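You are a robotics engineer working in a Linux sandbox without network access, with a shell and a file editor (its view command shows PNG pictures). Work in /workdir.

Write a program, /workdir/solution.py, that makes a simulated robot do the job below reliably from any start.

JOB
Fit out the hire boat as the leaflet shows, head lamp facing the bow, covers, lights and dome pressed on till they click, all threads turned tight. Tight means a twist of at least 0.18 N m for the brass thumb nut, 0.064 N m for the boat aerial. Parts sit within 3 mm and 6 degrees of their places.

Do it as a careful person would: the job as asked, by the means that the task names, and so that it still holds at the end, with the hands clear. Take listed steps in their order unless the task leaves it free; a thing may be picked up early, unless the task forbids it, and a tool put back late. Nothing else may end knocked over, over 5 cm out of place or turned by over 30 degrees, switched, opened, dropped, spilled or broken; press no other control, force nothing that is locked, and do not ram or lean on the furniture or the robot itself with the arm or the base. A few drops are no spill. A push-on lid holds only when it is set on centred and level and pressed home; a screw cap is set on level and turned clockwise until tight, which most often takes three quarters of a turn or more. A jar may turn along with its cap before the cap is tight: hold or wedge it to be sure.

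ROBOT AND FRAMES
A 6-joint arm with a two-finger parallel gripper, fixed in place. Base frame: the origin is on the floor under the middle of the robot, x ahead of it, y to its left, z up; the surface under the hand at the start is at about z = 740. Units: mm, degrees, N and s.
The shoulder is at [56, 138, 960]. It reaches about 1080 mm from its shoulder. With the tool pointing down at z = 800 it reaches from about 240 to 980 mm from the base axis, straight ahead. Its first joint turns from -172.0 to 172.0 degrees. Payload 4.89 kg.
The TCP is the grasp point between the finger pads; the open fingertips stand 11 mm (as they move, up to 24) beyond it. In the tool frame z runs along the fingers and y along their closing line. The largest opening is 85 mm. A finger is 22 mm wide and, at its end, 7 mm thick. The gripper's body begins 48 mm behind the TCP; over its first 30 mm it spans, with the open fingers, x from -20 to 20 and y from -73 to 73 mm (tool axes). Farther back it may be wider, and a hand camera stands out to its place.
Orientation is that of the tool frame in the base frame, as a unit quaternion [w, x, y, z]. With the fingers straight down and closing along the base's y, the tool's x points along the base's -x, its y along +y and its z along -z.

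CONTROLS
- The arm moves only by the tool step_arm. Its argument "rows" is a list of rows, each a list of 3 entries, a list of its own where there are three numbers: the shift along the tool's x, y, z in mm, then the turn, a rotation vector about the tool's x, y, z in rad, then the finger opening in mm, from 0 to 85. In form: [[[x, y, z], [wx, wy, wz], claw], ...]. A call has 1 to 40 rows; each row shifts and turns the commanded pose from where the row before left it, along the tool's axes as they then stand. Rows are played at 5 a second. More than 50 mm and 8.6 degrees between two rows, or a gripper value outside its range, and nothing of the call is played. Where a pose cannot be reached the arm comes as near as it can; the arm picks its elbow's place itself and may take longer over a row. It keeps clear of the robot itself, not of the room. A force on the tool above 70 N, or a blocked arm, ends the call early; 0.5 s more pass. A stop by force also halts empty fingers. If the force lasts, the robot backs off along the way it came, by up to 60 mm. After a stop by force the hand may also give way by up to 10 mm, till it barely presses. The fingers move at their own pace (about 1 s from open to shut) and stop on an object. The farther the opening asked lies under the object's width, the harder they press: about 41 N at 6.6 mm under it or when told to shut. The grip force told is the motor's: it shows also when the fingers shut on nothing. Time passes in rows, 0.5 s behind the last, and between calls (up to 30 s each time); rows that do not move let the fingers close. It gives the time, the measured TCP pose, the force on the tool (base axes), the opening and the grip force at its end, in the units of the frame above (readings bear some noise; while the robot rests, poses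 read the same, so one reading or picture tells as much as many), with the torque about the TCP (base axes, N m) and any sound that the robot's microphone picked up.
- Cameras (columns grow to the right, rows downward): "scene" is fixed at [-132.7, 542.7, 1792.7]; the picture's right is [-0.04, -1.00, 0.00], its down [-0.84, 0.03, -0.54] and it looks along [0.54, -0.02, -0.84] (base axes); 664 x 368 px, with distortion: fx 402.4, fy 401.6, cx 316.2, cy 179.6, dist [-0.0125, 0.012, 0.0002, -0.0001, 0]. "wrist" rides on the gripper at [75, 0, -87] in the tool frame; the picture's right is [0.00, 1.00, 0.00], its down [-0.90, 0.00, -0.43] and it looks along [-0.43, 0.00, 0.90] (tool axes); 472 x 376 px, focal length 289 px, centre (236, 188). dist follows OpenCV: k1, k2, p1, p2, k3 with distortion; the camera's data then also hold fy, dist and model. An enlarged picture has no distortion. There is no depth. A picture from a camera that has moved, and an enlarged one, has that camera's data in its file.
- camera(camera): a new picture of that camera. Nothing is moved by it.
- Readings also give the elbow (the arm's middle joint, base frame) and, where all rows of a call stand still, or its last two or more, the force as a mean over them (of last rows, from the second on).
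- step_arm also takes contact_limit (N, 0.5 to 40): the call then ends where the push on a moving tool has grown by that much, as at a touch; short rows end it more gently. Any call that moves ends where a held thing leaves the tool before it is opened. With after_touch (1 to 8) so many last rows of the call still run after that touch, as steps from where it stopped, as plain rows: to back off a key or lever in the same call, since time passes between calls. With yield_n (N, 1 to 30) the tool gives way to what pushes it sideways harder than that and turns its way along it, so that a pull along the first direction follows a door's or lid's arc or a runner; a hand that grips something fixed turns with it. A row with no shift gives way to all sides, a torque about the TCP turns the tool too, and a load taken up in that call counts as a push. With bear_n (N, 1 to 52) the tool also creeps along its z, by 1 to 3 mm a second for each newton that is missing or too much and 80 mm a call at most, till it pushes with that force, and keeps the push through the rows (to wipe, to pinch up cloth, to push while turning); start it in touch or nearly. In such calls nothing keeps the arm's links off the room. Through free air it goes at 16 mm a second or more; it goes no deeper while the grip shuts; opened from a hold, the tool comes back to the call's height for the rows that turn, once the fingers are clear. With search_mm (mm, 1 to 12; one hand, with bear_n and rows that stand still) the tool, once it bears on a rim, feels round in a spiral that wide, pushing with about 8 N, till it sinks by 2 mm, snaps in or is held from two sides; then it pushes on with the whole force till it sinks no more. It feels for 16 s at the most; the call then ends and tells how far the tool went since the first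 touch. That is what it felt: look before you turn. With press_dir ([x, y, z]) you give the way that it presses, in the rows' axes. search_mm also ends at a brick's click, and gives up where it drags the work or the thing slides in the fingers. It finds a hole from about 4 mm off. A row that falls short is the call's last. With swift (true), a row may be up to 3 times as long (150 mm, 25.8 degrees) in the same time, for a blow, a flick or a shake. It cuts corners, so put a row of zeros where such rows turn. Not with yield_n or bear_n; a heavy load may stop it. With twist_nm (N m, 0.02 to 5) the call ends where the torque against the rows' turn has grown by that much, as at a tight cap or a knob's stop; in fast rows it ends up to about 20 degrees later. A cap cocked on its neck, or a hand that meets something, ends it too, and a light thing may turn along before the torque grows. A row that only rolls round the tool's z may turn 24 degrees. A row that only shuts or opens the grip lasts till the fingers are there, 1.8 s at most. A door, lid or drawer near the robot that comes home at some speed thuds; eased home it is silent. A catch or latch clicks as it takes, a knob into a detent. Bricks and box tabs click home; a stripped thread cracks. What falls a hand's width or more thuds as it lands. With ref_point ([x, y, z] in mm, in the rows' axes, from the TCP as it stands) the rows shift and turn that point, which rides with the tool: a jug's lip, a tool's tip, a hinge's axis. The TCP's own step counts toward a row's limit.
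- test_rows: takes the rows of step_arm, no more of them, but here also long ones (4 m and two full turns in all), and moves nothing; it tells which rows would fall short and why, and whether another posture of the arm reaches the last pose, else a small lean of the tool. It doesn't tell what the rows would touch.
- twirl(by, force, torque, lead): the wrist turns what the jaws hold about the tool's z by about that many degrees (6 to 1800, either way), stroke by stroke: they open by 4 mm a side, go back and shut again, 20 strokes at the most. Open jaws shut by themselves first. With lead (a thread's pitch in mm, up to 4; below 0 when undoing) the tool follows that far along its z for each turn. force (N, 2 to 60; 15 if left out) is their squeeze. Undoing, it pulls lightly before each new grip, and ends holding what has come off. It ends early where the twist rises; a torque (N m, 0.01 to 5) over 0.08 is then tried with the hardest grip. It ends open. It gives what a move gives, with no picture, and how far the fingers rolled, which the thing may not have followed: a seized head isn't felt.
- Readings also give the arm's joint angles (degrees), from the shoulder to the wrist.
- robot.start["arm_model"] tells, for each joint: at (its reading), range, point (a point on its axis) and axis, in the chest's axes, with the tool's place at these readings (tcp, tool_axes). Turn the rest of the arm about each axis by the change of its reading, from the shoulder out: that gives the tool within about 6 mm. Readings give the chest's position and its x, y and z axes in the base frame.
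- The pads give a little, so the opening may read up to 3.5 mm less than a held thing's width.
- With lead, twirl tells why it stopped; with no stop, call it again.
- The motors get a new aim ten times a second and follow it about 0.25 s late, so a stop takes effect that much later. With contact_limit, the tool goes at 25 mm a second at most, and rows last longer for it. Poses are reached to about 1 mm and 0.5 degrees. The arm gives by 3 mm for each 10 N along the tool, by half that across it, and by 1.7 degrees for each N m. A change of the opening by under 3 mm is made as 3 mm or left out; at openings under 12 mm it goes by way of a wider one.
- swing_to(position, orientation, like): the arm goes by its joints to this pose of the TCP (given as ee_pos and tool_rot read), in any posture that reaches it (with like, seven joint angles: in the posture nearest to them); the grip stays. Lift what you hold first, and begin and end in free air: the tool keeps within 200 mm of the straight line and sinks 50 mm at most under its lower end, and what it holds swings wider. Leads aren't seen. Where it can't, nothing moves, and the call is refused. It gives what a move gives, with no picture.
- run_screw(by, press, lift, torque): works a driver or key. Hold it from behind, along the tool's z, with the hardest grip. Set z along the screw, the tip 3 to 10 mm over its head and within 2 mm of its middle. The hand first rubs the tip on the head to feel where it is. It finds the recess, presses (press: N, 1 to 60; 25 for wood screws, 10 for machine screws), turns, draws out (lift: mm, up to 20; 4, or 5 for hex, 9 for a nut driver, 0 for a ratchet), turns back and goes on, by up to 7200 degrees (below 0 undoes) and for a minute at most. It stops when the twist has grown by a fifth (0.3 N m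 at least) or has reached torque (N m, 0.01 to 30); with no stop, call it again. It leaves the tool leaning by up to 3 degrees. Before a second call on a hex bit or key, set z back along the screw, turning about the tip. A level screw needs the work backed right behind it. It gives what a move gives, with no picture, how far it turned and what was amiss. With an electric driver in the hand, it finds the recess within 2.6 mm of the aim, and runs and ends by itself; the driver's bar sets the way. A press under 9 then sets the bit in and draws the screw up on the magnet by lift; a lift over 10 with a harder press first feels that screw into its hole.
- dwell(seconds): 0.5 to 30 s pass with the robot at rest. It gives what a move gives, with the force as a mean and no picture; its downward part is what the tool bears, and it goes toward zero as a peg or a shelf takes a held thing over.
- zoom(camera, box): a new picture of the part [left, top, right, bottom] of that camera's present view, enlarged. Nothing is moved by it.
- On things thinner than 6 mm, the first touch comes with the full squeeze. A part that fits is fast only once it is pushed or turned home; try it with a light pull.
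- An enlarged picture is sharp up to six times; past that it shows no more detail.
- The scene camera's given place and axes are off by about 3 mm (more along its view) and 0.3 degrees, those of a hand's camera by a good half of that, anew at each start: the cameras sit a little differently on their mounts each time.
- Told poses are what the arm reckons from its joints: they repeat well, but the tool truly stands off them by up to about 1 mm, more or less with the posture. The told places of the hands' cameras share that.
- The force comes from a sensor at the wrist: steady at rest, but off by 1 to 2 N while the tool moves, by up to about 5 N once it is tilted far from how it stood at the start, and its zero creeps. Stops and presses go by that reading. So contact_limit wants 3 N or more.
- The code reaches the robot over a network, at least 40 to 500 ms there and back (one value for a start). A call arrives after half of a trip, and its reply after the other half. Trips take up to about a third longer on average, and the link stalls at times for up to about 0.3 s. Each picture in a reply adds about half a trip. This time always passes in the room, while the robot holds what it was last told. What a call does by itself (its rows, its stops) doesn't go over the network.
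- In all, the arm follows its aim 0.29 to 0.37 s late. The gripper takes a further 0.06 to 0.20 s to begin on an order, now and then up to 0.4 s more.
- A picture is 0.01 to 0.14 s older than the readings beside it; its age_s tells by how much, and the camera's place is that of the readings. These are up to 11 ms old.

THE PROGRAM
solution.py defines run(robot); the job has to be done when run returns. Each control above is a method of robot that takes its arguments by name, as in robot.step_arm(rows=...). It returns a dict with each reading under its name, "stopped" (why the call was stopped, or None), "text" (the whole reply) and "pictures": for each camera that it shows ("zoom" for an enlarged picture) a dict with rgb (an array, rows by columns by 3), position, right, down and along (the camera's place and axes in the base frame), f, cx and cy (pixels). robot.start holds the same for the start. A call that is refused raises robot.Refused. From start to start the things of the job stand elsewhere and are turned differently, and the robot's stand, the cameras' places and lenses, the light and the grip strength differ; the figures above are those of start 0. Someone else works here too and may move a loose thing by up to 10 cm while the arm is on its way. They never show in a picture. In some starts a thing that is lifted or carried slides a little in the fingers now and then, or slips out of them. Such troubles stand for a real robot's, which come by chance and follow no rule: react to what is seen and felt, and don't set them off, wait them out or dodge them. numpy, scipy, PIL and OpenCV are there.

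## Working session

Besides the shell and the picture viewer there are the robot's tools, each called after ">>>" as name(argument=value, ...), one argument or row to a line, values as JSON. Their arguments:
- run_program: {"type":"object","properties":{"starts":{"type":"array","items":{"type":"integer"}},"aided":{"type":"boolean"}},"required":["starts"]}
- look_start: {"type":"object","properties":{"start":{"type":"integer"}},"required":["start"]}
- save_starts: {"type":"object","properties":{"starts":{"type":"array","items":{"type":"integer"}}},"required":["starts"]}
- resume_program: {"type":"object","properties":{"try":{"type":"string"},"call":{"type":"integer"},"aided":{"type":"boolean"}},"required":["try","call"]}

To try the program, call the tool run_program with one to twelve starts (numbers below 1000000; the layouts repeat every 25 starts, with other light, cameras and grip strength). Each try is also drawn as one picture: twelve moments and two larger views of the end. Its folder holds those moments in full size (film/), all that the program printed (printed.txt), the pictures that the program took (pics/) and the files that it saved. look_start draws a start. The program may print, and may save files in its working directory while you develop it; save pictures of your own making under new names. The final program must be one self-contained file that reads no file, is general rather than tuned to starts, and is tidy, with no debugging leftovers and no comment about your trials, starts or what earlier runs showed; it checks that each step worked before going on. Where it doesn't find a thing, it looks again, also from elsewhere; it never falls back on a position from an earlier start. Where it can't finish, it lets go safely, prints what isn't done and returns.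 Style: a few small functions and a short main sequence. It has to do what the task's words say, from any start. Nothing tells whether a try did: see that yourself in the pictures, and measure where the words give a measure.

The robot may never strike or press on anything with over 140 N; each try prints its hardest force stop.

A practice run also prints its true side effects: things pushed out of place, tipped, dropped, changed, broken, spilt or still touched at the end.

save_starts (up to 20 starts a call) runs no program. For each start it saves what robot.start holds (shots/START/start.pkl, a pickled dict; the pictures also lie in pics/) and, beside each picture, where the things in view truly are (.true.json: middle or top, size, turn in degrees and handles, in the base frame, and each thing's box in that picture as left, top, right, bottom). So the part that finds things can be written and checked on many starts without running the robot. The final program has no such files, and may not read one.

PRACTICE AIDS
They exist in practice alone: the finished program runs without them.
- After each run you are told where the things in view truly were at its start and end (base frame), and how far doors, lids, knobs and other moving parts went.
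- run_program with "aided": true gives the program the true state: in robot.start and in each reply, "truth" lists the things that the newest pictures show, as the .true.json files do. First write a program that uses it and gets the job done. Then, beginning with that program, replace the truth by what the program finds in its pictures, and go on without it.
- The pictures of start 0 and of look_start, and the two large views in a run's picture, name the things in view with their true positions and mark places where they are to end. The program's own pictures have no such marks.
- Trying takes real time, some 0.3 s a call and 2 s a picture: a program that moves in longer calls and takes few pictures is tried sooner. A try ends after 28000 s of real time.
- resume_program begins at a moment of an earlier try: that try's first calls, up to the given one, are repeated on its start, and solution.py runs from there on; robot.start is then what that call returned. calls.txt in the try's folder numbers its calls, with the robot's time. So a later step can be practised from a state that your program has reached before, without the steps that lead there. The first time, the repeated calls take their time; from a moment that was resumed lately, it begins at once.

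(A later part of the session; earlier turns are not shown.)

```bash
cd /workdir && cat src/head.py src/a_geom.py src/b_models.py src/c_hand.py
```

```text
import collections
import contextlib
import functools
import itertools
import math
import re

import cv2
import numpy as np
from numpy.linalg import inv, norm
from scipy.spatial import ConvexHull
from scipy.spatial.transform import Rotation


# ---------------------------------------------------------------- geometry

FAR = 25.0


def pose(rotation=np.eye(3), position=(0, 0, 0)):
    T = np.eye(4)
    T[:3, :3], T[:3, 3] = rotation, position
    return T


def shift(x, y, z):
    return pose(position=(x, y, z))


def turn(axis, degrees):
    i, j = {"x": (1, 2), "y": (2, 0), "z": (0, 1)}[axis]
    c, s = math.cos(math.radians(degrees)), math.sin(math.radians(degrees))
    T = np.eye(4)
    T[i, i], T[i, j], T[j, i], T[j, j] = c, -s, s, c
    return T


def nudge(d):
    """Pose from a shift in mm and a rotation vector in degrees."""
    return pose(cv2.Rodrigues(np.radians(np.array(d[3:], float)))[0], d[:3])


def between(A, B):
    """The nudge that leads from pose A to pose B, in A's axes."""
    D = inv(A) @ B
    return np.r_[D[:3, 3], Rotation.from_matrix(D[:3, :3]).as_rotvec(degrees=True)]


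def about(point, rotation):
    return shift(*point) @ rotation @ shift(*-np.asarray(point))


def moved(T, points):
    return np.asarray(points, float) @ T[:3, :3].T + T[:3, 3]


def heading(vector):
    return math.degrees(math.atan2(vector[1], vector[0]))


def wrap(degrees):
    return (degrees + 180) % 360 - 180


def rect(x, y, length, width, z):
    return np.array([(x + i * length / 2, y + j * width / 2, z) for i, j in ((1, 1), (-1, 1), (-1, -1), (1, -1))])


def ring(x, y, radius, z, sides=36):
    a = (np.arange(sides) + 0.5) * 2 * np.pi / sides
    return np.c_[x + radius * np.cos(a), y + radius * np.sin(a), np.full(sides, z)]


def box(x, y, length, width, z0, z1):
    return np.r_[rect(x, y, length, width, z0), rect(x, y, length, width, z1)]


def lathe(x, y, *profile, sides=36):
    return np.vstack([ring(x, y, radius, z, sides) for radius, z in profile])


def within(points, low, high):
    return points[((points > low) & (points < high)).all(1)]


class Solid:
    """The convex hull of some points."""

    def __init__(self, points):
        self.corners = np.asarray(points, float)
        self.hull = ConvexHull(self.corners)
        self.planes = np.unique(self.hull.equations.round(5), axis=0)
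        self.low, self.high = self.corners.min(0), self.corners.max(0)
        self.middle = (self.low + self.high) / 2
        self.radius = norm(self.corners - self.middle, axis=1).max()

    def heights(self, points):
        return points @ self.planes[:, :3].T + self.planes[:, 3]

    def edges(self):
        """Rows of both ends and the normals of the two faces that meet there."""
        normals = self.hull.equations[:, :3]
        return [(*self.corners[np.delete(self.hull.simplices[i], k)], normals[i], normals[j])
                for i, neighbours in enumerate(self.hull.neighbors) for k, j in enumerate(neighbours)
                if j > i and normals[i] @ normals[j] < 0.9999]


class Shape:
    """A union of convex solids with flat marks on it, and points along all its edges."""

    def __init__(self, solids, marks=(), spacing=1.5):
        self.solids = [Solid(points) for points in solids]
        self.corners = np.vstack(solids)
        self.low, self.high = self.corners.min(0), self.corners.max(0)
        self.middle = (self.low + self.high) / 2
        self.radius = norm(self.corners - self.middle, axis=1).max()
        edges = [edge for solid in self.solids for edge in solid.edges()]
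        for loop in marks:
            normal = np.cross(loop[1] - loop[0], loop[2] - loop[1])
            edges += [(a, b, normal / norm(normal), normal / norm(normal)) for a, b in zip(loop, np.roll(loop, -1, 0))]
        a, b, left, right = np.array(edges).transpose(1, 0, 2)
        length = norm(b - a, axis=1)
        count = np.maximum(1, np.round(length / spacing)).astype(int)
        edge = np.repeat(np.arange(len(a)), count)
        along = np.concatenate([(np.arange(n) + 0.5) / n for n in count])
        self.points = a[edge] + (b - a)[edge] * along[:, None]
        self.tangents, self.left, self.right = ((b - a) / length[:, None])[edge], left[edge], right[edge]
        bend = (self.left * self.right).sum(1)
        self.sharp = (bend < 0.6) | (bend > 0.99999)
        self.sparse = self.points[np.unique(np.round(self.points / 3), axis=0, return_index=True)[1]]

    def skin(self, count):
        """Points spread evenly over the outer surface, their normals, and the area that each stands for."""
        faces = np.vstack([solid.corners[solid.hull.simplices] for solid in self.solids])
        normals = np.vstack([solid.hull.equations[:, :3] for solid in self.solids])
        area = norm(np.cross(faces[:, 1] - faces[:, 0], faces[:, 2] - faces[:, 0]), axis=1)
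        face = np.searchsorted(np.cumsum(area), (np.arange(count) + 0.5) / count * area.sum())
        a, b = (np.arange(1, count + 1) * ratio % 1 for ratio in (0.754878, 0.56984))
        a, b = np.where(a + b > 1, (1 - a, 1 - b), (a, b))
        points = np.einsum("kn,nkj->nj", [1 - a - b, a, b], faces[face])
        outer = np.all([solid.heights(points + 0.2 * normals[face]).max(1) > 0 for solid in self.solids], 0)
        return points[outer], normals[face][outer], area.sum() / 2 / count

    def blocks(self, points, eye, margin=0.0):
        """Which of the points are hidden from the eye by this shape, grown by the margin."""
        hidden = np.zeros(len(points), bool)
        rays = points - eye
        rays = rays / norm(rays, axis=1)[:, None]
        for solid in self.solids:
            sight = solid.middle - eye
            near = np.flatnonzero(~hidden & (sight @ sight - (rays @ sight) ** 2 < (solid.radius + abs(margin)) ** 2))
            if len(near):
                heights = solid.heights(points[near]) - margin
                rate = solid.heights(eye) - margin - heights + 1e-9
                cross = -heights / rate
                hidden[near] = np.where(rate < 0, cross, 0).max(1) < np.where(rate > 0, cross, 1).min(1)
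        return hidden

    def distance(self, points):
        """How near the nearest of the points comes (FAR at the most, below 0 inside)."""
        points, nearest = within(points, self.low - FAR, self.high + FAR), FAR
        for solid in self.solids if len(points) else ():
            near = within(points, solid.low - FAR, solid.high + FAR)
            if len(near):
                nearest = min(nearest, solid.heights(near).max(1).min())
        return nearest

    def edges_seen(self, eye):
        """Points and tangents of the outline, creases and marks as seen from the eye."""
        rays = eye - self.points
        left, right = (rays * self.left).sum(1) > 0, (rays * self.right).sum(1) > 0
        chosen = np.flatnonzero((left != right) | (left & self.sharp))
        if len(self.solids) > 1:
            chosen = chosen[~self.blocks(self.points[chosen], eye, -0.2)]
        return self.points[chosen], self.tangents[chosen]


def bottom(shape, T):
    return moved(T, shape.corners)[:, 2].min()


def gap(a, A, b, B):
    """The clearance between shape a at pose A and shape b at pose B."""
    if norm(moved(A, a.middle) - moved(B, b.middle)) > a.radius + b.radius + FAR:
        return FAR
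    D = inv(B) @ A
    return min(b.distance(moved(D, a.sparse)), a.distance(moved(inv(D), b.sparse)))
# ---------------------------------------------------------------- the kit

BENCH, DECK = 740.6, 85.0
PORT = [(-225, 105), (125, 105), (159.5, 96.1), (190.2, 75.8), (212.3, 47.2), (225, 15.8)]
OUTLINE = np.array([(x, side * y, 0) for x, y in PORT for side in (1, -1)])


def peg(x, y, radius, z0, z1, chamfer):
    return lathe(x, y, (radius, z0), (radius, z1 - chamfer), (radius - chamfer, z1), sides=24)


def prism(outline, z0, z1):
    return np.r_[outline + (0, 0, z0), outline + (0, 0, z1)]


FITTINGS = [*(peg(x, 0, 3, -1, 90, 1.2) for x in (55, -115)),
            *(peg(-178, y, 19.1, -1, 8, 1.5) for y in (-68, 68)),
            *(peg(90, y, 4.6, -1, 11, 1.3) for y in (-72, 72)),
            np.r_[box(178, 0, 11.8, 11.8, -1, 10.2), rect(178, 0, 8.8, 8.8, 11.7)],
            peg(-207, 0, 3, -1, 14, 1.2)]
HULL_TOP = Shape([prism(OUTLINE, -0.3, 0), *FITTINGS],
                 [*(rect(-30, y, 128.4, 48.4, 0) for y in (-69, 69)),
                  *(rect(x, 0, 71.2, 37.2, 0) for x in (8, -68)),
                  rect(-147, 0, 37.2, 27.2, 0), rect(83, 0, 27.2, 37.2, 0),
                  *(ring(90, y, 16, 0) for y in (-72, 72))], spacing=2.5)
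HULL = Shape([prism(OUTLINE, -20, 0), prism(OUTLINE * (1.018, 1.03, 1), -42, -12), prism(OUTLINE * (1, 0.95, 1), -DECK, -30),
              *(box(-228, y, 18, 40, -DECK, -40) for y in (-68, 68)), *FITTINGS], spacing=4)
LEAN = shift(0, 0, 5) @ turn("x", 60)
LEAFLET = Shape([np.r_[moved(LEAN, rect(0, 153, 426, 306, 0)), rect(0, 100, 426, 204, 0)]], spacing=4)


# Bounds of log(red / green), log(blue / green) and log(brightness).
COLOURS = {"wood": ((0.12, -0.44, 0), (0.3, -0.18, 9)), "olive": ((-0.2, -0.48, 0), (0.05, -0.17, 9)),
           "light": ((-0.09, -0.19, 4.55), (0.15, 0.14, 9)), "dark": ((-0.09, -0.18, 0), (0.16, 0.12, 5.1)),
           "metal": ((-0.09, -0.19, 0), (0.16, 0.14, 9)), "brass": ((0.06, -3, 0), (0.46, -0.47, 9)),
           "yellow": ((0.06, -4, 0), (0.48, -0.7, 9)), "orange": ((0.42, -3, 0), (1, -0.38, 9)),
           "red": ((0.5, -0.38, 0), (3, 0.2, 9)), "purple": ((0.14, 0.08, 0), (0.9, 2, 9)),
           "blue": ((-2, 0.14, 0), (0.04, 2, 9)), "green": ((-3, -2, 0), (-0.22, 0, 9)), "gilt": ((0, -0.6, 0), (0.22, -0.18, 9)), "any": ((-9, -9, 0), (9, 9, 9))}


TOPPLED = [turn("y", 90), turn("x", 90), turn("x", 180), turn("y", -90), turn("x", -90)]


class Kind:
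    """A sort of thing: its shape (z up and x forward when mounted), colours, symmetry and grips.

    inlays are further colours, each with the region that has it. period is the turn about z after
    which the thing looks the same, 0 for a round one. holds are the places to grip it,
    best first. bulk is the room that the thing takes, where that isn't its shape.
    """

    def __init__(self, name, shape, colour, inlays=(), period=180, holds=(), rest=np.eye(4), bulk=None):
        self.name, self.shape, self.colour, self.period, self.holds, self.rest = name, shape, colour, period, holds, rest
        self.bulk = bulk or shape
        self.skin, self.normals, self.patch = shape.skin(500)
        self.paint = np.full(len(self.skin), colour, object)
        for inlay, region in inlays:
            self.paint[Solid(region).heights(self.skin).max(1) < 0] = inlay

    def resting(self, rotation):
        """The pose in which it lies flat on z = 0, turned about so, with its middle over the origin."""
        planes = Solid(moved(rotation, self.shape.corners - self.shape.middle)).planes
        *normal, depth = min(planes[planes[:, 2] < -0.5], key=lambda plane: plane[3] / plane[2])
        flat = pose(Rotation.align_vectors([(0, 0, -1)], [normal])[0].as_matrix()) @ rotation
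        return shift(0, 0, -depth) @ flat @ shift(*-self.shape.middle)

    def steady(self, rotation):
        length, width, height = np.ptp(moved(rotation, self.shape.corners), axis=0)
        return height < 2.7 * min(length, width)

    def landings(self):
        """The poses in which it may come to rest after a fall."""
        rotations = TOPPLED[:3:2] if self.period == 0 else TOPPLED[:3] if self.period == 180 else TOPPLED
        return [self.resting(rotation) for rotation in [np.eye(4), *filter(self.steady, rotations)]]


def hold(x, y, z, width, bearing=0, slope=0):
    """A frame at that point whose y is the fingers' closing line, at that bearing and slope, and the width there."""
    return shift(x, y, z) @ turn("z", bearing) @ turn("x", slope), width


def end_holds(y, height):
    """Holds from foot to top near a side, for a part that lies on the other side."""
    return [hold(0, side * y, height / 2, height, slope=90) for side in (1, -1)]


def block(length, width, height, chamfer):
    return np.r_[rect(0, 0, length - 2 * chamfer, width - 2 * chamfer, 0), box(0, 0, length, width, chamfer, height)]


def side_light(colour):
    band = lathe(0, 0, (11.65, 0), (11.65, 4.2), sides=24)
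    body = lathe(0, 0, (11.5, 4.2), (11.45, 19.4), (10.4, 24.5), (7.35, 28), (4, 29), sides=24)
    return Kind(colour + " light", Shape([band, body], [ring(0, 0, 4.65, 0)[::-1]]), colour,
                [("dark", box(0, 0, 30, 30, 0.1, 4.3))], 0, [hold(0, 0, 16, 23)], turn("y", 90))


BOAT = Kind("hull", HULL_TOP, "olive", period=360, bulk=HULL)
CARD = Kind("leaflet", Shape([moved(LEAN, box(0, 153, 426, 306, -1, 0)), box(0, 105, 426, 198, 0, 1)],
                             [moved(LEAN, rect(0, 153, 412, 294, 0))], 4), "light", period=360)
PACK = Kind("power pack", Shape([block(69.7, 35.8, 46, 2)], [rect(0, 0, 50.4, 26.4, 46)]),
            "blue", [("light", box(0, 0, 50.4, 26.4, 45, 47))], 180,
            [*(hold(x, 0, 37, 36) for x in (0, -18, 18)), hold(0, 0, 37, 70, 90), hold(0, 0, 23, 70, 90), hold(0, 0, 23, 36), *end_holds(9, 46)])
CONTROLLER = Kind("speed controller", Shape([block(26, 36, 33.6, 2), box(0, 0, 23.7, 32, 33, 40.3)]), "purple", (), 180,
                  [*(hold(0, 0, z, *across) for z in (32, 20) for across in ((36, 0), (26, 90))), *end_holds(5, 40.3)])
RECEIVER = Kind("radio receiver", Shape([block(35.7, 25.8, 40, 2)], [rect(0, 0, 26, 18.7, 40)]),
                "orange", [("dark", box(0, 0, 26, 18.7, 39, 41))], 180,
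                [*(hold(0, 0, z, *across) for z in (33, 20) for across in ((26, 0), (36, 90))), *end_holds(4, 40)])
MOTOR = Kind("drive motor", Shape([lathe(0, 0, (13, 0), (14.05, 1), (14.05, 39.7)), lathe(0, 0, (14.05, 15.8), (14.05, 31.8)),
                                   lathe(0, 0, (13.4, 39.7), (13.3, 44.5)), lathe(0, 0, (3.6, 44), (3.6, 47.7), sides=24)]),
             "metal", [("any", box(0, 0, 30, 30, -1, 1)), ("gilt", box(0, 0, 30, 30, 15.6, 32)), ("dark", box(0, 0, 30, 30, 39.7, 45))],
             0, [hold(0, 0, z, 28) for z in (42, 26)])
COVER = Kind("motor cover", Shape([lathe(0, 0, (22.9, 0), (22.9, 37.5)), lathe(0, 0, (22.4, 37.5), (19, 39), (10, 40))], [ring(0, 0, 19.5, 0)[::-1]]),
             "metal", [("light", box(0, 0, 50, 50, 37.6, 41))], 0, [hold(0, 0, z, 46) for z in (26, 16)])
COWL = Kind("cowl", Shape([np.r_[box(5, 0, 300, 54, 0, 9), rect(-5.5, 0, 279, 54, 32)], peg(-126, 0, 4.6, 31, 42, 1.3)],
                          [ring(x, 0, 4.1, 32) for x in (85, -85)], 2), "dark", (), 360, [hold(x, 0, 19, 54) for x in (-10, -25, 10)])
HANDLE = Kind("handle", Shape([box(0, 0, 196, 23.8, 32, 42), *(lathe(x, 0, (10.7, 0), (10.7, 33), sides=24) for x in (-85, 85))],
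                              [rect(0, 0, 100, 23.8, 42), *(ring(x, 0, 4.4, 42) for x in (-85, 85))]),
              "dark", [("metal", box(x, 0, 50, 30, -1, 43)) for x in (-75, 75)], 180,
              [*(hold(x, 0, 37, 24) for x in (-10, -25, 15)), *(hold(x, 0, 10.5, 21.4, 90) for x in (-85, 85)),
               hold(0, 0, 37, 10, slope=90)])
NUT = Kind("thumb nut", Shape([lathe(0, 0, (14.4, 4.6), (14.4, 17)), lathe(0, 0, (8, 0), (8, 5))],
                              [ring(0, 0, 3.25, 17), ring(0, 0, 3.6, 0)[::-1]]),
           "brass", (), 0, [hold(0, 0, z, 29.3) for z in (16, 9)])
AERIAL = Kind("aerial", Shape([lathe(0, 0, (12.1, 0), (11.9, 16), (9.2, 20.7), sides=24),
                               lathe(0, 0, (9.2, 20), (8.9, 69), (3.6, 82), sides=24),
                               lathe(0, 0, (3.6, 80), (3.2, 147), sides=12),
                               lathe(0, 0, (3.2, 146), (4.4, 150), (4.4, 153), (2.4, 155), sides=12)]),
              "dark", [("any", box(0, 0, 30, 30, -1, 20.5))], 0, [hold(0, 0, 112, 8), hold(0, 0, 45, 18)])
HOPPER = Kind("hopper", Shape([np.r_[rect(0, 0, 122, 44, 0), rect(0, 0, 129.4, 49.4, 55)]], [rect(0, 0, 124.4, 44.4, 55)]),
              "yellow", (), 180, [*(hold(0, 23 * n, 47, 2.9, 0, -2.8 * n) for n in (-1, 1)), hold(0, 0, 47, 49.4),
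                                  *(hold(63 * n, 0, 47, 2.9, 90, 3.7 * n) for n in (-1, 1)), *end_holds(20, 55),
                                  *(hold(x, 0, z, 44 + z / 10) for x in (-52, 52) for z in (45, 10))],
              bulk=Shape([*(np.r_[rect(0, 20.8 * n, 122, 2.5, 0), rect(0, 23.5 * n, 129.4, 2.5, 55)] for n in (-1, 1)),
                          *(np.r_[rect(59.8 * n, 0, 2.5, 44, 0), rect(63.5 * n, 0, 2.5, 49.4, 55)] for n in (-1, 1)),
                          box(0, 0, 122, 44, 0, 2.5)]))
LENSES = [moved(shift(0, y, 17.5) @ turn("y", 90), lathe(0, 0, (8.9, 14), (8.9, 15.7), sides=24)) for y in (-10, 10)]
LAMP = Kind("head lamp", Shape([box(0, 0, 29.5, 41.7, 0, 29.8), *LENSES], [rect(0, 0, 12.9, 12.9, 0)[::-1]]), "light",
            [("any", box(15, 0, 3, 38, 8, 27)), *(("brass", box(15.7, y, 1, 12, 11.5, 23.5)) for y in (-10, 10)),
             ("metal", box(0, 0, 13, 13, -1, 1))], 360, [hold(0, 0, 21, 42), hold(0, 0, 13, 42), hold(0, 0, 17, 31, 90), *end_holds(8, 30)])
GREEN, RED = side_light("green"), side_light("red")
DOME = Kind("dome", Shape([lathe(0, 0, (18.05, 0), (18.05, 15), (16, 19), (11, 21.6), (4, 22.3))], [ring(0, 0, 4.7, 0)[::-1]]),
            "light", (), 0, [hold(0, 0, z, 36) for z in (15, 8)])

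# The leaflet's steps: the part, its seat on the hull, how far above the seat it first engages,
# how far above it it may come to bear before it is fixed, and how it is fixed.
Step = collections.namedtuple("Step", "kind seat entry slack click twist", defaults=(3, False, 0))
STEPS = [Step(PACK, (8, 0, -22), 22), Step(PACK, (-68, 0, -22), 22),
         Step(CONTROLLER, (83, 0, -16), 16), Step(RECEIVER, (-147, 0, -16), 16),
         Step(MOTOR, (-178, 68, -16), 24), Step(MOTOR, (-178, -68, -16), 24),
         Step(COVER, (-178, 68, 0), 32, 4.5, click=True), Step(COVER, (-178, -68, 0), 32, 4.5, click=True),
         Step(COWL, (-30, 0, 0), 90), Step(HANDLE, (-30, 0, 32.5), 58),
         Step(NUT, (55, 0, 74.5), 16, 7.5, twist=0.18), Step(NUT, (-115, 0, 74.5), 16, 7.5, twist=0.18),
         Step(AERIAL, (-207, 0, 0), 14, 7.5, twist=0.064),
         Step(HOPPER, (-30, 69, -25), 25), Step(HOPPER, (-30, -69, -25), 25),
         Step(LAMP, (178, 0, 0), 12, 4.5, click=True),
         Step(GREEN, (90, -72, 0), 11, 9, click=True), Step(RED, (90, 72, 0), 11, 9, click=True),
         Step(DOME, (-156, 0, 32.5), 10, 9, click=True)]
# ---------------------------------------------------------------- the robot's body

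DOWN = turn("y", 180)
CAMERA = shift(75.1, 0, -87.9) @ turn("y", -25.47) @ turn("z", 90)
JOINT_RANGE = np.array([(-107, 150), (-90, 108), (10, 145), (-62, 268), (-165, 165), (-173, 173)])
FOREARM = Shape([lathe(0, 7, (84, -76), (84, 76), (68, 392), sides=10),
                 moved(shift(0, 0, 392) @ turn("x", -90), lathe(0, 0, (68, -80), (68, 195), sides=10))], spacing=10)
WRIST = Shape([moved(turn("y", 90), lathe(0, 0, (60, -72), (60, 150), sides=10))], spacing=10)


def fingertip(opening):
    """How far the fingertips stand beyond the TCP."""
    return math.sqrt(57.5 ** 2 - (opening / 2 - 5.5) ** 2) - 33


@functools.lru_cache(None)
def jaws(opening):
    """The fingers, their links and the palm in the tool frame, at an opening in whole mm."""
    tip, half = fingertip(opening), opening / 2
    elbow = 64 + 0.13 * opening
    finger = np.r_[rect(0, half + 3.7, 22, 7.4, tip), box(0, half + 7.5, 22, 15, tip - 38, tip - 11)]
    links = np.r_[rect(0, half + 9, 24, 18, tip - 38), box(0, half + 16, 40, 32, tip - 60, tip - 47),
                  box(0, elbow / 2 + 5, 40, elbow - 10, -100, -70)]
    return Shape([finger, finger * (1, -1, 1), links, links * (1, -1, 1), box(0, 0, 40, 84, -105, -48)], spacing=5)


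@functools.lru_cache(None)
def hand(opening):
    """The whole gripper with its camera."""
    return Shape([*(solid.corners for solid in jaws(opening).solids),
                  lathe(0, 0, (40, -300), (40, -100), (28, -75), sides=10), box(-42, 0, 26, 32, -125, -78),
                  np.r_[moved(CAMERA, box(0, 0, 30, 28, -28, -6)), box(38, 0, 2, 20, -122, -108)]], spacing=5)


def arm_frames(q):
    """Poses of forearm, wrist and tool at the joint angles."""
    forearm = shift(60, 0, 960) @ turn("z", q[0]) @ turn("y", q[1]) @ shift(0, 0, 425) @ turn("y", q[2])
    wrist = forearm @ shift(0, 134, 392) @ turn("y", -q[3])
    return forearm, wrist, wrist @ shift(100, 0, 0) @ turn("x", 90 - q[4]) @ DOWN @ shift(0, 0, 242) @ turn("z", q[5])


def joints_for(tool, slack=0):
    """Elbow-up joint angles for a tool pose, or None where it is out of reach."""
    centre = tool[:3, 3] - 242 * tool[:3, 2] - (60, 0, 960)
    if norm(centre[:2]) < 200:
        return None
    base = heading(centre) - math.degrees(math.asin(134 / norm(centre[:2])))
    (x, _, z), axis = moved(turn("z", -base), [centre, tool[:3, 2]])
    pitch = math.atan2(-axis[0], -axis[2])
    x, z = x - 100 * math.cos(pitch), z + 100 * math.sin(pitch)
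    cosine = (x * x + z * z - 425 ** 2 - 392 ** 2) / (2 * 425 * 392)
    if abs(cosine) > 1:
        return None
    elbow = math.acos(cosine)
    shoulder = math.atan2(x, z) - math.atan2(392 * math.sin(elbow), 425 + 392 * cosine)
    q = np.r_[base, np.degrees([shoulder, elbow, shoulder + elbow - pitch, math.acos(np.clip(axis[1], -1, 1))]), 0]
    q[5] = heading(arm_frames(q)[2][:3, :3].T @ tool[:3, 0])
    return q if np.all((q > JOINT_RANGE[:, 0] - slack) & (q < JOINT_RANGE[:, 1] + slack)) else None
```

```bash
cd /workdir && cat src/d_see.py src/e_arm.py
```

```text
# ---------------------------------------------------------------- pictures

PLAY = 2.0
HALO = np.array([step for step in itertools.product((-0.5, 0, 0.5), repeat=3) if any(step)])


class View:
    """One picture and the camera's pose; the hand's camera has the jaws in front of it, at that opening.

    Given a pose of the tool, it stands for a picture that is yet to be taken from there.
    """

    def __init__(self, picture, correction=np.eye(4), opening=None, tool=None):
        axes = np.array([picture[k] for k in ("right", "down", "along")]).T
        self.told = pose(Rotation.from_matrix(axes).as_matrix(), picture["position"]) if tool is None else tool @ CAMERA
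        self.tool, self.camera = self.told @ inv(CAMERA), self.told @ correction
        self.eye = self.camera[:3, 3]
        self.focal, self.centre = picture["f"], np.array([picture["cx"], picture["cy"]]) - 0.5
        self.rgb = np.asarray(picture["rgb"], np.float32)
        self.size = np.array(self.rgb.shape[1::-1])
        self.smooth = cv2.GaussianBlur(np.sqrt(self.rgb + 10) * 20, (0, 0), 0.9)
        self.screens = [] if opening is None else [(jaws(round(opening)), self.tool)]
        self.margin, self.colours = 0.7, {}

    def tints(self):
        """Each pixel's values as COLOURS bounds them, with the cast taken out by the bench's wood."""
        red, green, blue = np.log(cv2.GaussianBlur(self.rgb, (0, 0), 0.6) + 8).transpose(2, 0, 1)
        tints = np.dstack([red - green, blue - green, np.maximum(np.maximum(red, green), blue)])
        wood = within(tints[::4, ::4].reshape(-1, 3), (0.09, -0.48, 4.3), (0.35, -0.16, 9))
        if len(wood) > 500:
            tints[..., :2] -= np.median(wood[:, :2], 0) - np.float32((0.2, -0.3))
        return tints

    def colour(self, name):
        """For each pixel, how well it has that colour (0 to 1)."""
        if name not in self.colours:
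            low, high = np.float32(COLOURS[name])
            margin = np.minimum(self.tints - low, high - self.tints) / np.float32((0.06, 0.08, 0.4))
            self.colours[name] = np.clip(margin.min(2) + 0.5, 0, 1)
        return self.colours[name]

    def lines(self):
        """For eight directions, how clear an edge runs that way at each pixel (0 to 1)."""
        dx, dy = (cv2.Sobel(self.smooth, cv2.CV_32F, *order, scale=0.25) for order in ((1, 0), (0, 1)))
        xx, yy, xy = (dx * dx).sum(2), (dy * dy).sum(2), (dx * dy).sum(2)
        return [np.clip(((yy - xx) * math.cos(a) - 2 * xy * math.sin(a)) / (xx + yy + 200), 0, 1) ** 2
                for a in np.arange(8) * math.pi / 4]

    def index(self, pixels):
        """Row and column of the picture's nearest pixel, for each of them."""
        return tuple(np.clip(pixels[..., k] + 0.5, 0, self.size[k] - 1).astype(int) for k in (1, 0))

    def project(self, points):
        local = (np.asarray(points, float) - self.eye) @ self.camera[:3, :3]
        return local[..., :2] / np.maximum(local[..., 2:], 1) * self.focal + self.centre

    def on_plane(self, pixels, z):
        pixels = np.asarray(pixels, float)
        rays = np.concatenate([(pixels - self.centre) / self.focal, np.ones_like(pixels[..., :1])], -1) @ self.camera[:3, :3].T
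        return self.eye + rays * (z - self.eye[2]) / np.minimum(rays[..., 2:], -1e-3)

    def shows(self, points, others):
        """Which of the points lie in the picture with nothing known in front of them."""
        pixels = self.project(points)
        seen = ((pixels > 3) & (pixels < self.size - 4)).all(1)
        for shape, T in [*self.screens, *others]:
            if seen.any():
                back = inv(T)
                seen[seen] = ~shape.blocks(moved(back, points[seen]), moved(back, self.eye), self.margin)
        return seen

    def edges(self, shape, T, others, most=500):
        """The shape's visible edge points, their pixels, the normals there and the mm per pixel."""
        points, tangents = shape.edges_seen(moved(inv(T), self.eye))
        seen = np.flatnonzero(self.shows(moved(T, points), others))
        seen = seen[::len(seen) // most + 1]
        points, tangents = points[seen], tangents[seen]
        pixels = self.project(moved(T, points))
        along = self.project(moved(T, points + 0.1 * tangents)) - pixels
        normals = along[:, ::-1] * (-1, 1) / (norm(along, axis=1)[:, None] + 1e-9)
        return points, pixels, normals, (moved(T, points) - self.eye) @ self.camera[:3, 2] / self.focal

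    def steps(self, pixels, normals, reach):
        """Offsets along the normals, and how clear a step in colour lies at each (0 to 1)."""
        offsets = np.arange(-math.ceil(reach) - 1.5, math.ceil(reach) + 1.6, 0.5)
        grid = (pixels[:, None] + normals[:, None] * offsets[:, None]).astype(np.float32)
        profile = cv2.remap(self.smooth, grid[..., 0], grid[..., 1], cv2.INTER_CUBIC, borderMode=cv2.BORDER_REPLICATE)
        slope = ((profile[:, 4:] - profile[:, :-4]) ** 2).sum(2)
        peaks = slope[:, 1:-1] * ((slope[:, 1:-1] >= slope[:, 2:]) & (slope[:, 1:-1] > slope[:, :-2]))
        return offsets[3:-3], peaks / (peaks + 120)


def fit(shape, views, place, spread, reaches, others=()):
    """The parameters x with which place(x, view) lays the shape's edges on the pictures' edges.

    spread gives each parameter's uncertainty beforehand, reaches the search widths in mm.
    """
    x, prior = np.zeros(len(spread)), np.diag(1 / np.square(spread))
    for reach in reaches:
        found = []
        for view in views:
            points, pixels, normals, scale = view.edges(shape, place(x, view), others)
            if len(points) >= 8:
                slopes = [((view.project(moved(place(x + d, view), points)) - pixels) * normals).sum(1) / 0.01
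                          for d in np.eye(len(x)) * 0.01]
                span = np.clip(reach / np.median(scale), 2.5, 45)
                found.append((np.array(slopes).T, span, *view.steps(pixels, normals, span)))
        step = np.zeros(len(x))
        for share in (0.55, 0.4, 0.3, 0.22) if found else ():
            stiffness, pull = prior.copy(), -prior @ x
            for slopes, span, offsets, strength in found:
                width = max(span * share, 0.7)
                votes = strength * np.exp(-0.5 * ((offsets - (slopes @ step)[:, None]) / width) ** 2)
                weight = min(1, 80 / len(votes)) / width ** 2 / (votes.sum(1) + 0.3)
                stiffness += slopes.T @ (slopes * (weight * votes.sum(1))[:, None])
                pull += slopes.T @ (weight * (votes @ offsets))
            step = np.linalg.solve(stiffness, pull)
        x += step
    return x


def borne(shape, T, view, others=(), most=500, play=0):
    """For each of the shape's visible edge points, how well the picture bears it out (0 to 1).

    The picture may be shifted by up to play mm for it, since the arm's own errors differ from view to view.
    """
    _, pixels, normals, scale = view.edges(shape, T, others, most)
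    if len(pixels) < 8:
        return np.zeros(1)
    width, play = max(1.2, 0.6 / np.median(scale)), play / np.median(scale)
    offsets, strength = view.steps(pixels, normals, width + play + 0.5)
    strength = cv2.dilate(strength, np.ones((1, 2 * int(2 * width) + 1)))
    shifts = np.vstack([(0, 0), *(ring(0, 0, play * k / 3, 0, 6 * k)[:, :2] for k in (1, 2, 3))])
    scores = strength[np.arange(len(pixels)), np.round(2 * (shifts @ normals.T - offsets[0])).astype(int)]
    return scores[scores.sum(1).argmax()]


def support(shape, T, view, others=(), play=0):
    return borne(shape, T, view, others, 500, play).mean()


def spill(kind, T, view):
    """How much of the thing's main colour lies in a band just outside its outline (0 to 1)."""
    covered = np.zeros(view.size[::-1], np.uint8)
    for solid in kind.bulk.solids:
        cv2.fillConvexPoly(covered, cv2.convexHull(view.project(moved(T, solid.corners)).round().astype(np.int32)), 1)
    width = max(2, round(max(1.5, kind.shape.radius / 40) * view.focal / norm(moved(T, kind.shape.middle) - view.eye)))
    near, far = (cv2.dilate(covered, np.ones((2 * n + 1,) * 2)) for n in (width // 2, 2 * width))
    return cv2.mean(view.colour(kind.colour), far - near)[0]


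def tinted(kind, T, view, others):
    """For each skin point, how squarely it faces the camera, whether it shows, and how well its colour agrees."""
    points = moved(T, kind.skin)
    rays, pixels = view.eye - points, view.index(view.project(points))
    facing = np.maximum((rays * (kind.normals @ T[:3, :3].T)).sum(1) / norm(rays, axis=1), 0)
    return facing, view.shows(points, others), sum(view.colour(name)[pixels] * (kind.paint == name) for name in set(kind.paint))


def likeness(kind, T, views, others=()):
    """How well the pictures show such a thing at that pose (0 to 1), and the best share of it in view."""
    total = weights = best = 0
    for view in views:
        facing, shown, agreement = tinted(kind, T, view, others)
        share = facing ** 2 @ shown / (facing @ facing)
        if share > 0.15:
            colours = np.average(agreement, weights=facing ** 2 * shown)
            total += share ** 2 * support(kind.shape, T, view, others, PLAY) * colours * (1 - spill(kind, T, view))
            weights, best = weights + share ** 2, max(best, share)
    return total / max(weights, 0.3), best


def evidence(kind, T, views, others):
    """How much more of the edges and colours speaks for that pose than against it."""
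    total = 0
    for view in views:
        facing, shown, agreement = tinted(kind, T, view, others)
        total += (borne(kind.shape, T, view, others, 5000, PLAY) - 0.4).sum()
        total += (facing * shown * (kind.paint != "any")) @ (agreement - 0.5) * kind.patch / 10
    return total


def uncovered(view, z, others):
    """The pixels in which nothing known hides the plane at height z."""
    pixels = np.stack(np.meshgrid(*(np.arange(1.5, n, 4) for n in view.size)), -1)
    seen = view.shows(view.on_plane(pixels.reshape(-1, 2), z), others).reshape(pixels.shape[:2])
    return cv2.resize(seen.astype(np.float32), view.size, interpolation=cv2.INTER_NEAREST)


def hint(kind, T, spots, view, free, lines):
    """For the thing at pose T moved to each of the spots, how well edges, colours and surround agree."""
    def sample(points):
        pixels = view.project(spots[:, None] + points)
        return pixels, view.index(pixels), free[view.index(pixels)] * ((pixels > 0) & (pixels < view.size)).all(2)

    def mean(values, seen):
        return (values * seen).mean(1) / (0.7 * seen.mean(1) + 0.3)
    rim, tangents = kind.shape.edges_seen(moved(inv(T), (0, 0, 5000)))
    pixels, index, seen = sample(moved(T, rim[::len(rim) // 40 + 1]))
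    way = tangents[::len(rim) // 40 + 1] @ T[:3, :3].T @ view.camera[:3, :3]
    way = way[:, :2] - (pixels - view.centre) / view.focal * way[:, 2:]
    edges = mean(lines[(np.round(np.arctan2(way[..., 1], way[..., 0]) * 8 / np.pi).astype(int) % 8, *index)], seen)
    upper = np.flatnonzero((kind.paint != "any") & ((kind.normals @ T[2, :3] > 0.3) | (kind.paint == kind.colour)))
    upper = upper[::len(upper) // 30 + 1]
    _, index, seen = sample(moved(T, kind.skin[upper]))
    colours = mean(sum(view.colour(name)[index] * (kind.paint[upper] == name) for name in set(kind.paint)), seen)
    halo = moved(T, kind.shape.middle + (kind.shape.high - kind.shape.low + 20) * HALO)
    _, index, seen = sample(halo[abs(halo[:, 2] - moved(T, kind.shape.middle)[2]) < 1])
    return edges * colours * np.minimum(3 - 3 * mean(view.colour(kind.colour)[index], seen), 1)


def guesses(kind, rest, view, area, size, free, count):
    """Poses in the area (a frame on the plane it rests on) that colours and edges hint at, best first."""
    width, length = sorted(np.ptp(moved(rest, kind.shape.corners)[:, :2], axis=0))
    step = max(2.5, length / 40)
    spots = moved(area, np.stack(np.meshgrid(*(np.arange(-n / 2, n / 2, step) for n in size), [0]), -1).reshape(-1, 3))
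    pixel = (view.on_plane(view.centre, area[2, 3]) - view.eye) @ view.camera[:3, 2] / view.focal
    nearby = cv2.blur(view.colour(kind.colour) * free, (max(3, round(width / pixel)),) * 2)
    pixels = view.project(spots + moved(rest, kind.skin[kind.paint == kind.colour].mean(0)))
    spots = spots[((pixels > 0) & (pixels < view.size)).all(1) & (nearby[view.index(pixels)] > 0.14)]
    if not len(spots):
        return []
    lines = np.array([cv2.dilate(line, np.ones((max(2, round(step / pixel)),) * 2)) for line in view.lines])
    yaws = np.arange(0, max(kind.period if rest[2, 2] > 0.9 else 360, 1), math.degrees(2.4 * step / length))
    scores = np.array([hint(kind, turn("z", yaw) @ rest, spots, view, free, lines) for yaw in yaws])
    best, found = scores.max(0), []
    while len(found) < count and best.max() > 0.06:
        k = best.argmax()
        found.append(shift(*spots[k]) @ turn("z", yaws[scores[:, k].argmax()]) @ rest)
        best[norm(spots - spots[k], axis=1) < max(15, 0.5 * width)] = 0
    return found


def settle(kind, T, views, others=(), reaches=(8, 5, 3)):
    """The pose, slid and turned on the plane that the thing rests on, that fits the pictures best."""
    centre = moved(T, kind.shape.middle)
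    round_ = kind.period == 0 and abs(T[2, 2]) > 0.9

    def place(x, _=None):
        return shift(x[0], x[1], 0) @ about(centre, turn("z", 0 if round_ else x[2])) @ T
    return place(fit(kind.shape, views, place, (20, 20, 30), reaches, others))


def match(kind, T, views, others, bias=0):
    """The likeness and pose of the thing settled near T, or turned end for end where that is better by the bias."""
    centre, reach = moved(T, kind.shape.middle), max(5, kind.shape.radius / 10)
    ways = (0, 180) if kind.period == 360 or abs(T[2, 2]) < 0.9 else (0,)
    poses = [settle(kind, about(centre, turn("z", way)) @ T, views, others, reach * np.array((1.3, 1, 0.7, 0.4)))
             for way in ways]
    return max(((likeness(kind, T, views, others)[0] - bias * k, T) for k, T in enumerate(poses)), key=lambda match: match[0])


def propped(kind, T, views, others):
    """The pose near T in which the thing leans on something, where that fits the pictures clearly better; else T."""
    def fitted(start):
        def place(x, _=None):
            return T @ about(kind.shape.middle, start @ nudge(x))
        return place(fit(kind.shape, views, place, (6, 6, 6, 15, 15, 15 if kind.period else 0.01), (8, 6, 4, 3, 2), others))
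    poses = [fitted(turn(axis, angle)) for axis in ("xyz" if kind.period else "xy") for angle in (-20, 0, 20)]
    flat, *leaning = (evidence(kind, pose_, views, others) for pose_ in (T, *poses))
    return poses[np.argmax(leaning)] if max(leaning) > flat + 0.25 * abs(flat) else T


def lie_of(kind, views, area, others):
    """The pose in which a fallen thing lies near the middle of the area, told from close pictures of it."""
    def best(poses):
        reaches = max(5, kind.shape.radius / 10) * np.array((1.2, 0.7, 0.4))
        return max((settle(kind, T, views, others, reaches) for T in poses), key=lambda T: evidence(kind, T, views, others), default=None)
    found = []
    for view in views:
        free = uncovered(view, area[2, 3] + 2, others)
        for rest in kind.landings():
            found += [T for T in guesses(kind, rest, view, area, (kind.shape.radius + 60,) * 2, free, 1)
                      if not any(abs(between(T, other)).max() < 6 for other in found)]
    if not found:
        return None
    first = best(found)
    middle = shift(*moved(first, kind.shape.middle)[:2], area[2, 3])
    bearing = heading(first[:2, np.argmax(norm(first[:2, :3], axis=0))])
    turned = [middle @ turn("z", bearing + way) @ rest for rest in kind.landings()
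              for way in ((0,) if kind.period == 0 and abs(rest[2, 2]) > 0.9 else (0, 90, 180, 270))]
    return propped(kind, best([first, *turned]), views, others)
# ---------------------------------------------------------------- moving

class Trouble(Exception):
    """A step did not work out; it may be tried again."""


class Arm:
    """The robot's calls, with its latest readings."""

    def __init__(self, robot):
        self.robot, self.opening, self.correction, self.clicked = robot, 85, np.eye(4), False
        self.held = self.hold = self.in_hand = None
        self.note(robot.start)
        self.lens = robot.camera(camera="wrist")["pictures"]["wrist"]

    def note(self, reply):
        """Take in a reply's readings; returns why the call was stopped, or None."""
        self.tool = pose(Rotation.from_quat(reply["tool_rot"], scalar_first=True).as_matrix(), reply["ee_pos"])
        self.joints, self.width, self.moving = np.delete(reply["joint angles"], 2), reply["gripper_width"], True
        self.clicked |= bool(re.search("heard:.*(snap|click)", reply.get("text", "")))
        if self.held and ("left the tool" in (reply.get("stopped") or "") or self.width < 0.45 * self.hold.width):
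            self.held.last_seen, self.held = np.r_[self.tool[:2, 3], BENCH + 10], None
            raise Trouble("it slipped out of the fingers")
        return reply.get("stopped")

    def load(self):
        return [(self.held.shape, self.in_hand)] if self.held else []

    def follow(self, poses, pace=48, **options):
        """Go through the poses, by pace mm a row at the most; returns why the arm was stopped, or None."""
        rows, last = [], self.tool
        for target in poses:
            d = between(last, target)
            count = max(1, math.ceil(max(norm(d[:3]) / pace, norm(d[3:]) / 8.4)))
            for k in range(count):
                step = between(nudge(d * k / count), nudge(d * (k + 1) / count))
                rows.append([step[:3].tolist(), np.radians(step[3:]).tolist(), float(self.opening)])
            last = target
        stops = (self.note(self.robot.step_arm(rows=rows[k:k + 40], **options)) for k in range(0, len(rows), 40))
        return next(filter(None, stops), None)

    def grip(self, opening):
        self.opening = float(np.clip(opening, 0, 85))
        self.follow([self.tool] * 2)

    def bear(self, force, **options):
        """Push straight down with that force."""
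        self.follow([self.tool] * 5, bear_n=force, press_dir=(-self.tool[2, :3]).tolist(), **options)

    def rest(self):
        if self.moving:
            self.note(self.robot.dwell(seconds=0.5))
        self.moving = False

    def look(self, at=None, size=0):
        """A wrist picture, enlarged around a ball of that radius at that point if one is given."""
        self.rest()
        if at is not None:
            lens = self.lens
            full = np.array(np.shape(lens["rgb"])[1::-1])
            local = moved(inv(self.tool @ CAMERA @ self.correction), at)
            half = full / 2 * np.clip(size * lens["f"] / max(local[2], 1) / (full.min() / 2), 1 / 6, 1)
            if half[0] < 0.4 * full[0]:
                centre = np.clip(local[:2] / local[2] * lens["f"] + (lens["cx"], lens["cy"]), half, full - half)
                reply = self.robot.zoom(camera="wrist", box=np.r_[centre - half, centre + half].round().astype(int).tolist())
                return View(reply["pictures"]["zoom"], self.correction, self.width)
        return View(self.robot.camera(camera="wrist")["pictures"]["wrist"], self.correction, self.width)


def clearance(world, q, opening, load=(), ignore=()):
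    """How far arm, hand and load stay from the bench and all known things at the joint angles."""
    forearm, wrist, tool = arm_frames(q)
    bodies = [(hand(round(opening)), tool), (WRIST, wrist), (FOREARM, forearm)]
    nearest = min((bottom(*body) - BENCH) * weight for body, weight in zip(bodies, (2, 1, 1)))
    bodies += [(shape, tool @ T) for shape, T in load]
    return min([nearest, FAR] + [gap(*body, *thing) for body in bodies for thing in world.bodies(ignore)])


def joint_path(stops):
    """Joint angles from stop to stop, each a row's length or less from the one before."""
    path = []
    for a, b in zip(stops, stops[1:]):
        tools = [arm_frames(a + (b - a) * s)[2] for s in np.linspace(0, 1, 9)]
        steps = [between(A, B) for A, B in zip(tools, tools[1:])]
        count = math.ceil(8 * max(max(norm(d[:3]) / 45, norm(d[3:]) / 8) for d in steps) - 0.01)
        path += [a + (b - a) * (k + 1) / count for k in range(count)]
    return path


def ascent(q, bodies, height):
    """Joint angles from q straight up till the bodies on the tool are above the height, drawn in as reach needs."""
    tool, stops = arm_frames(q)[2], [q]
    rise = height - min(bottom(shape, tool @ T) for shape, T in bodies)
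    inward = np.array([60, 0]) - tool[:2, 3]
    for z in np.linspace(0, rise, math.ceil(max(rise, 0) / 43) + 1)[1:]:
        options = (joints_for(shift(*inward * share, z) @ tool, 3) for share in np.arange(0, 0.5, 0.02))
        stops += itertools.islice((option for option in options if option is not None), 1)
    return stops


def route(arm, world, goal):
    """Joint angles of a free way to the goal that passes over the things on the bench, or None."""
    def room(q):
        return min(clearance(world, q, opening, load) for opening in openings)

    def free(q, needed):
        """Whether there is the room needed; close to the ends, as much as there is at them will do."""
        place = arm_frames(q)[2][:2, 3]
        return room(q) > min(needed, *(slack - 2 + max(0, norm(place - end) - 30) / 5 for slack, end in ends))
    start, load, openings = arm.joints, arm.load(), {round(arm.width), round(arm.width if arm.held else arm.opening)}
    bodies = [*((hand(opening), np.eye(4)) for opening in openings), *load]
    ends = [(room(q), arm_frames(q)[2][:2, 3]) for q in (start, goal)]
    near = norm(arm_frames(goal)[2][:3, 3] - arm.tool[:3, 3]) < 70
    for needed, height in itertools.product((16, 5), (0,) * bool(near) + (185, 260, 340)):
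        path = joint_path(ascent(start, bodies, BENCH + height) + ascent(goal, bodies, BENCH + height)[::-1])
        if all(free(q, needed) for a, b in zip([start] + path, path) for q in ((a + b) / 2, b)):
            return path
    return None


def travel(arm, world, tool):
    goal = joints_for(tool, 2)
    path = None if goal is None else route(arm, world, goal)
    if path is None:
        raise Trouble("no free way")
    if arm.follow([arm_frames(q)[2] for q in path], pace=25 if arm.held else 48) or abs(between(arm.tool, tool)).max() > 5:
        raise Trouble("stopped on the way")


def go_look(arm, world, target, distance, lean=0, side=None):
    """Bring the camera to see the target from about that distance, lean from the vertical and bearing."""
    costs, tools = [], []
    for tilt, bearing, scale in itertools.product((0, 12, 24, 36, 48), range(0, 360, 15), (1, 0.8)):
        camera = shift(*target) @ turn("z", bearing) @ turn("x", 180 + tilt) @ shift(0, 0, -distance * scale) @ turn("x", -8)
        tool, off = camera @ inv(CAMERA), 0 if side is None else abs(wrap(bearing - side))
        q = joints_for(tool)
        if q is not None and off < 50 and tool[2, 3] > target[2] + 90:
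            costs.append(abs(tilt - lean) + off / 3 + 0.06 * abs(q - arm.joints).max() + 60 * (1 - scale))
            tools.append(tool)
    eyes = np.reshape([(tool @ CAMERA)[:3, 3] for tool in tools], (-1, 3))
    hidden = np.any([shape.blocks(moved(inv(T), eyes), moved(inv(T), target)) for shape, T in world.bodies()], 0)
    for k in np.argsort(costs + 100 * hidden):
        q = joints_for(tools[k])
        if clearance(world, q, arm.width, arm.load()) > 20 and route(arm, world, q):
            return travel(arm, world, tools[k])
    raise Trouble("no place to look from")
```

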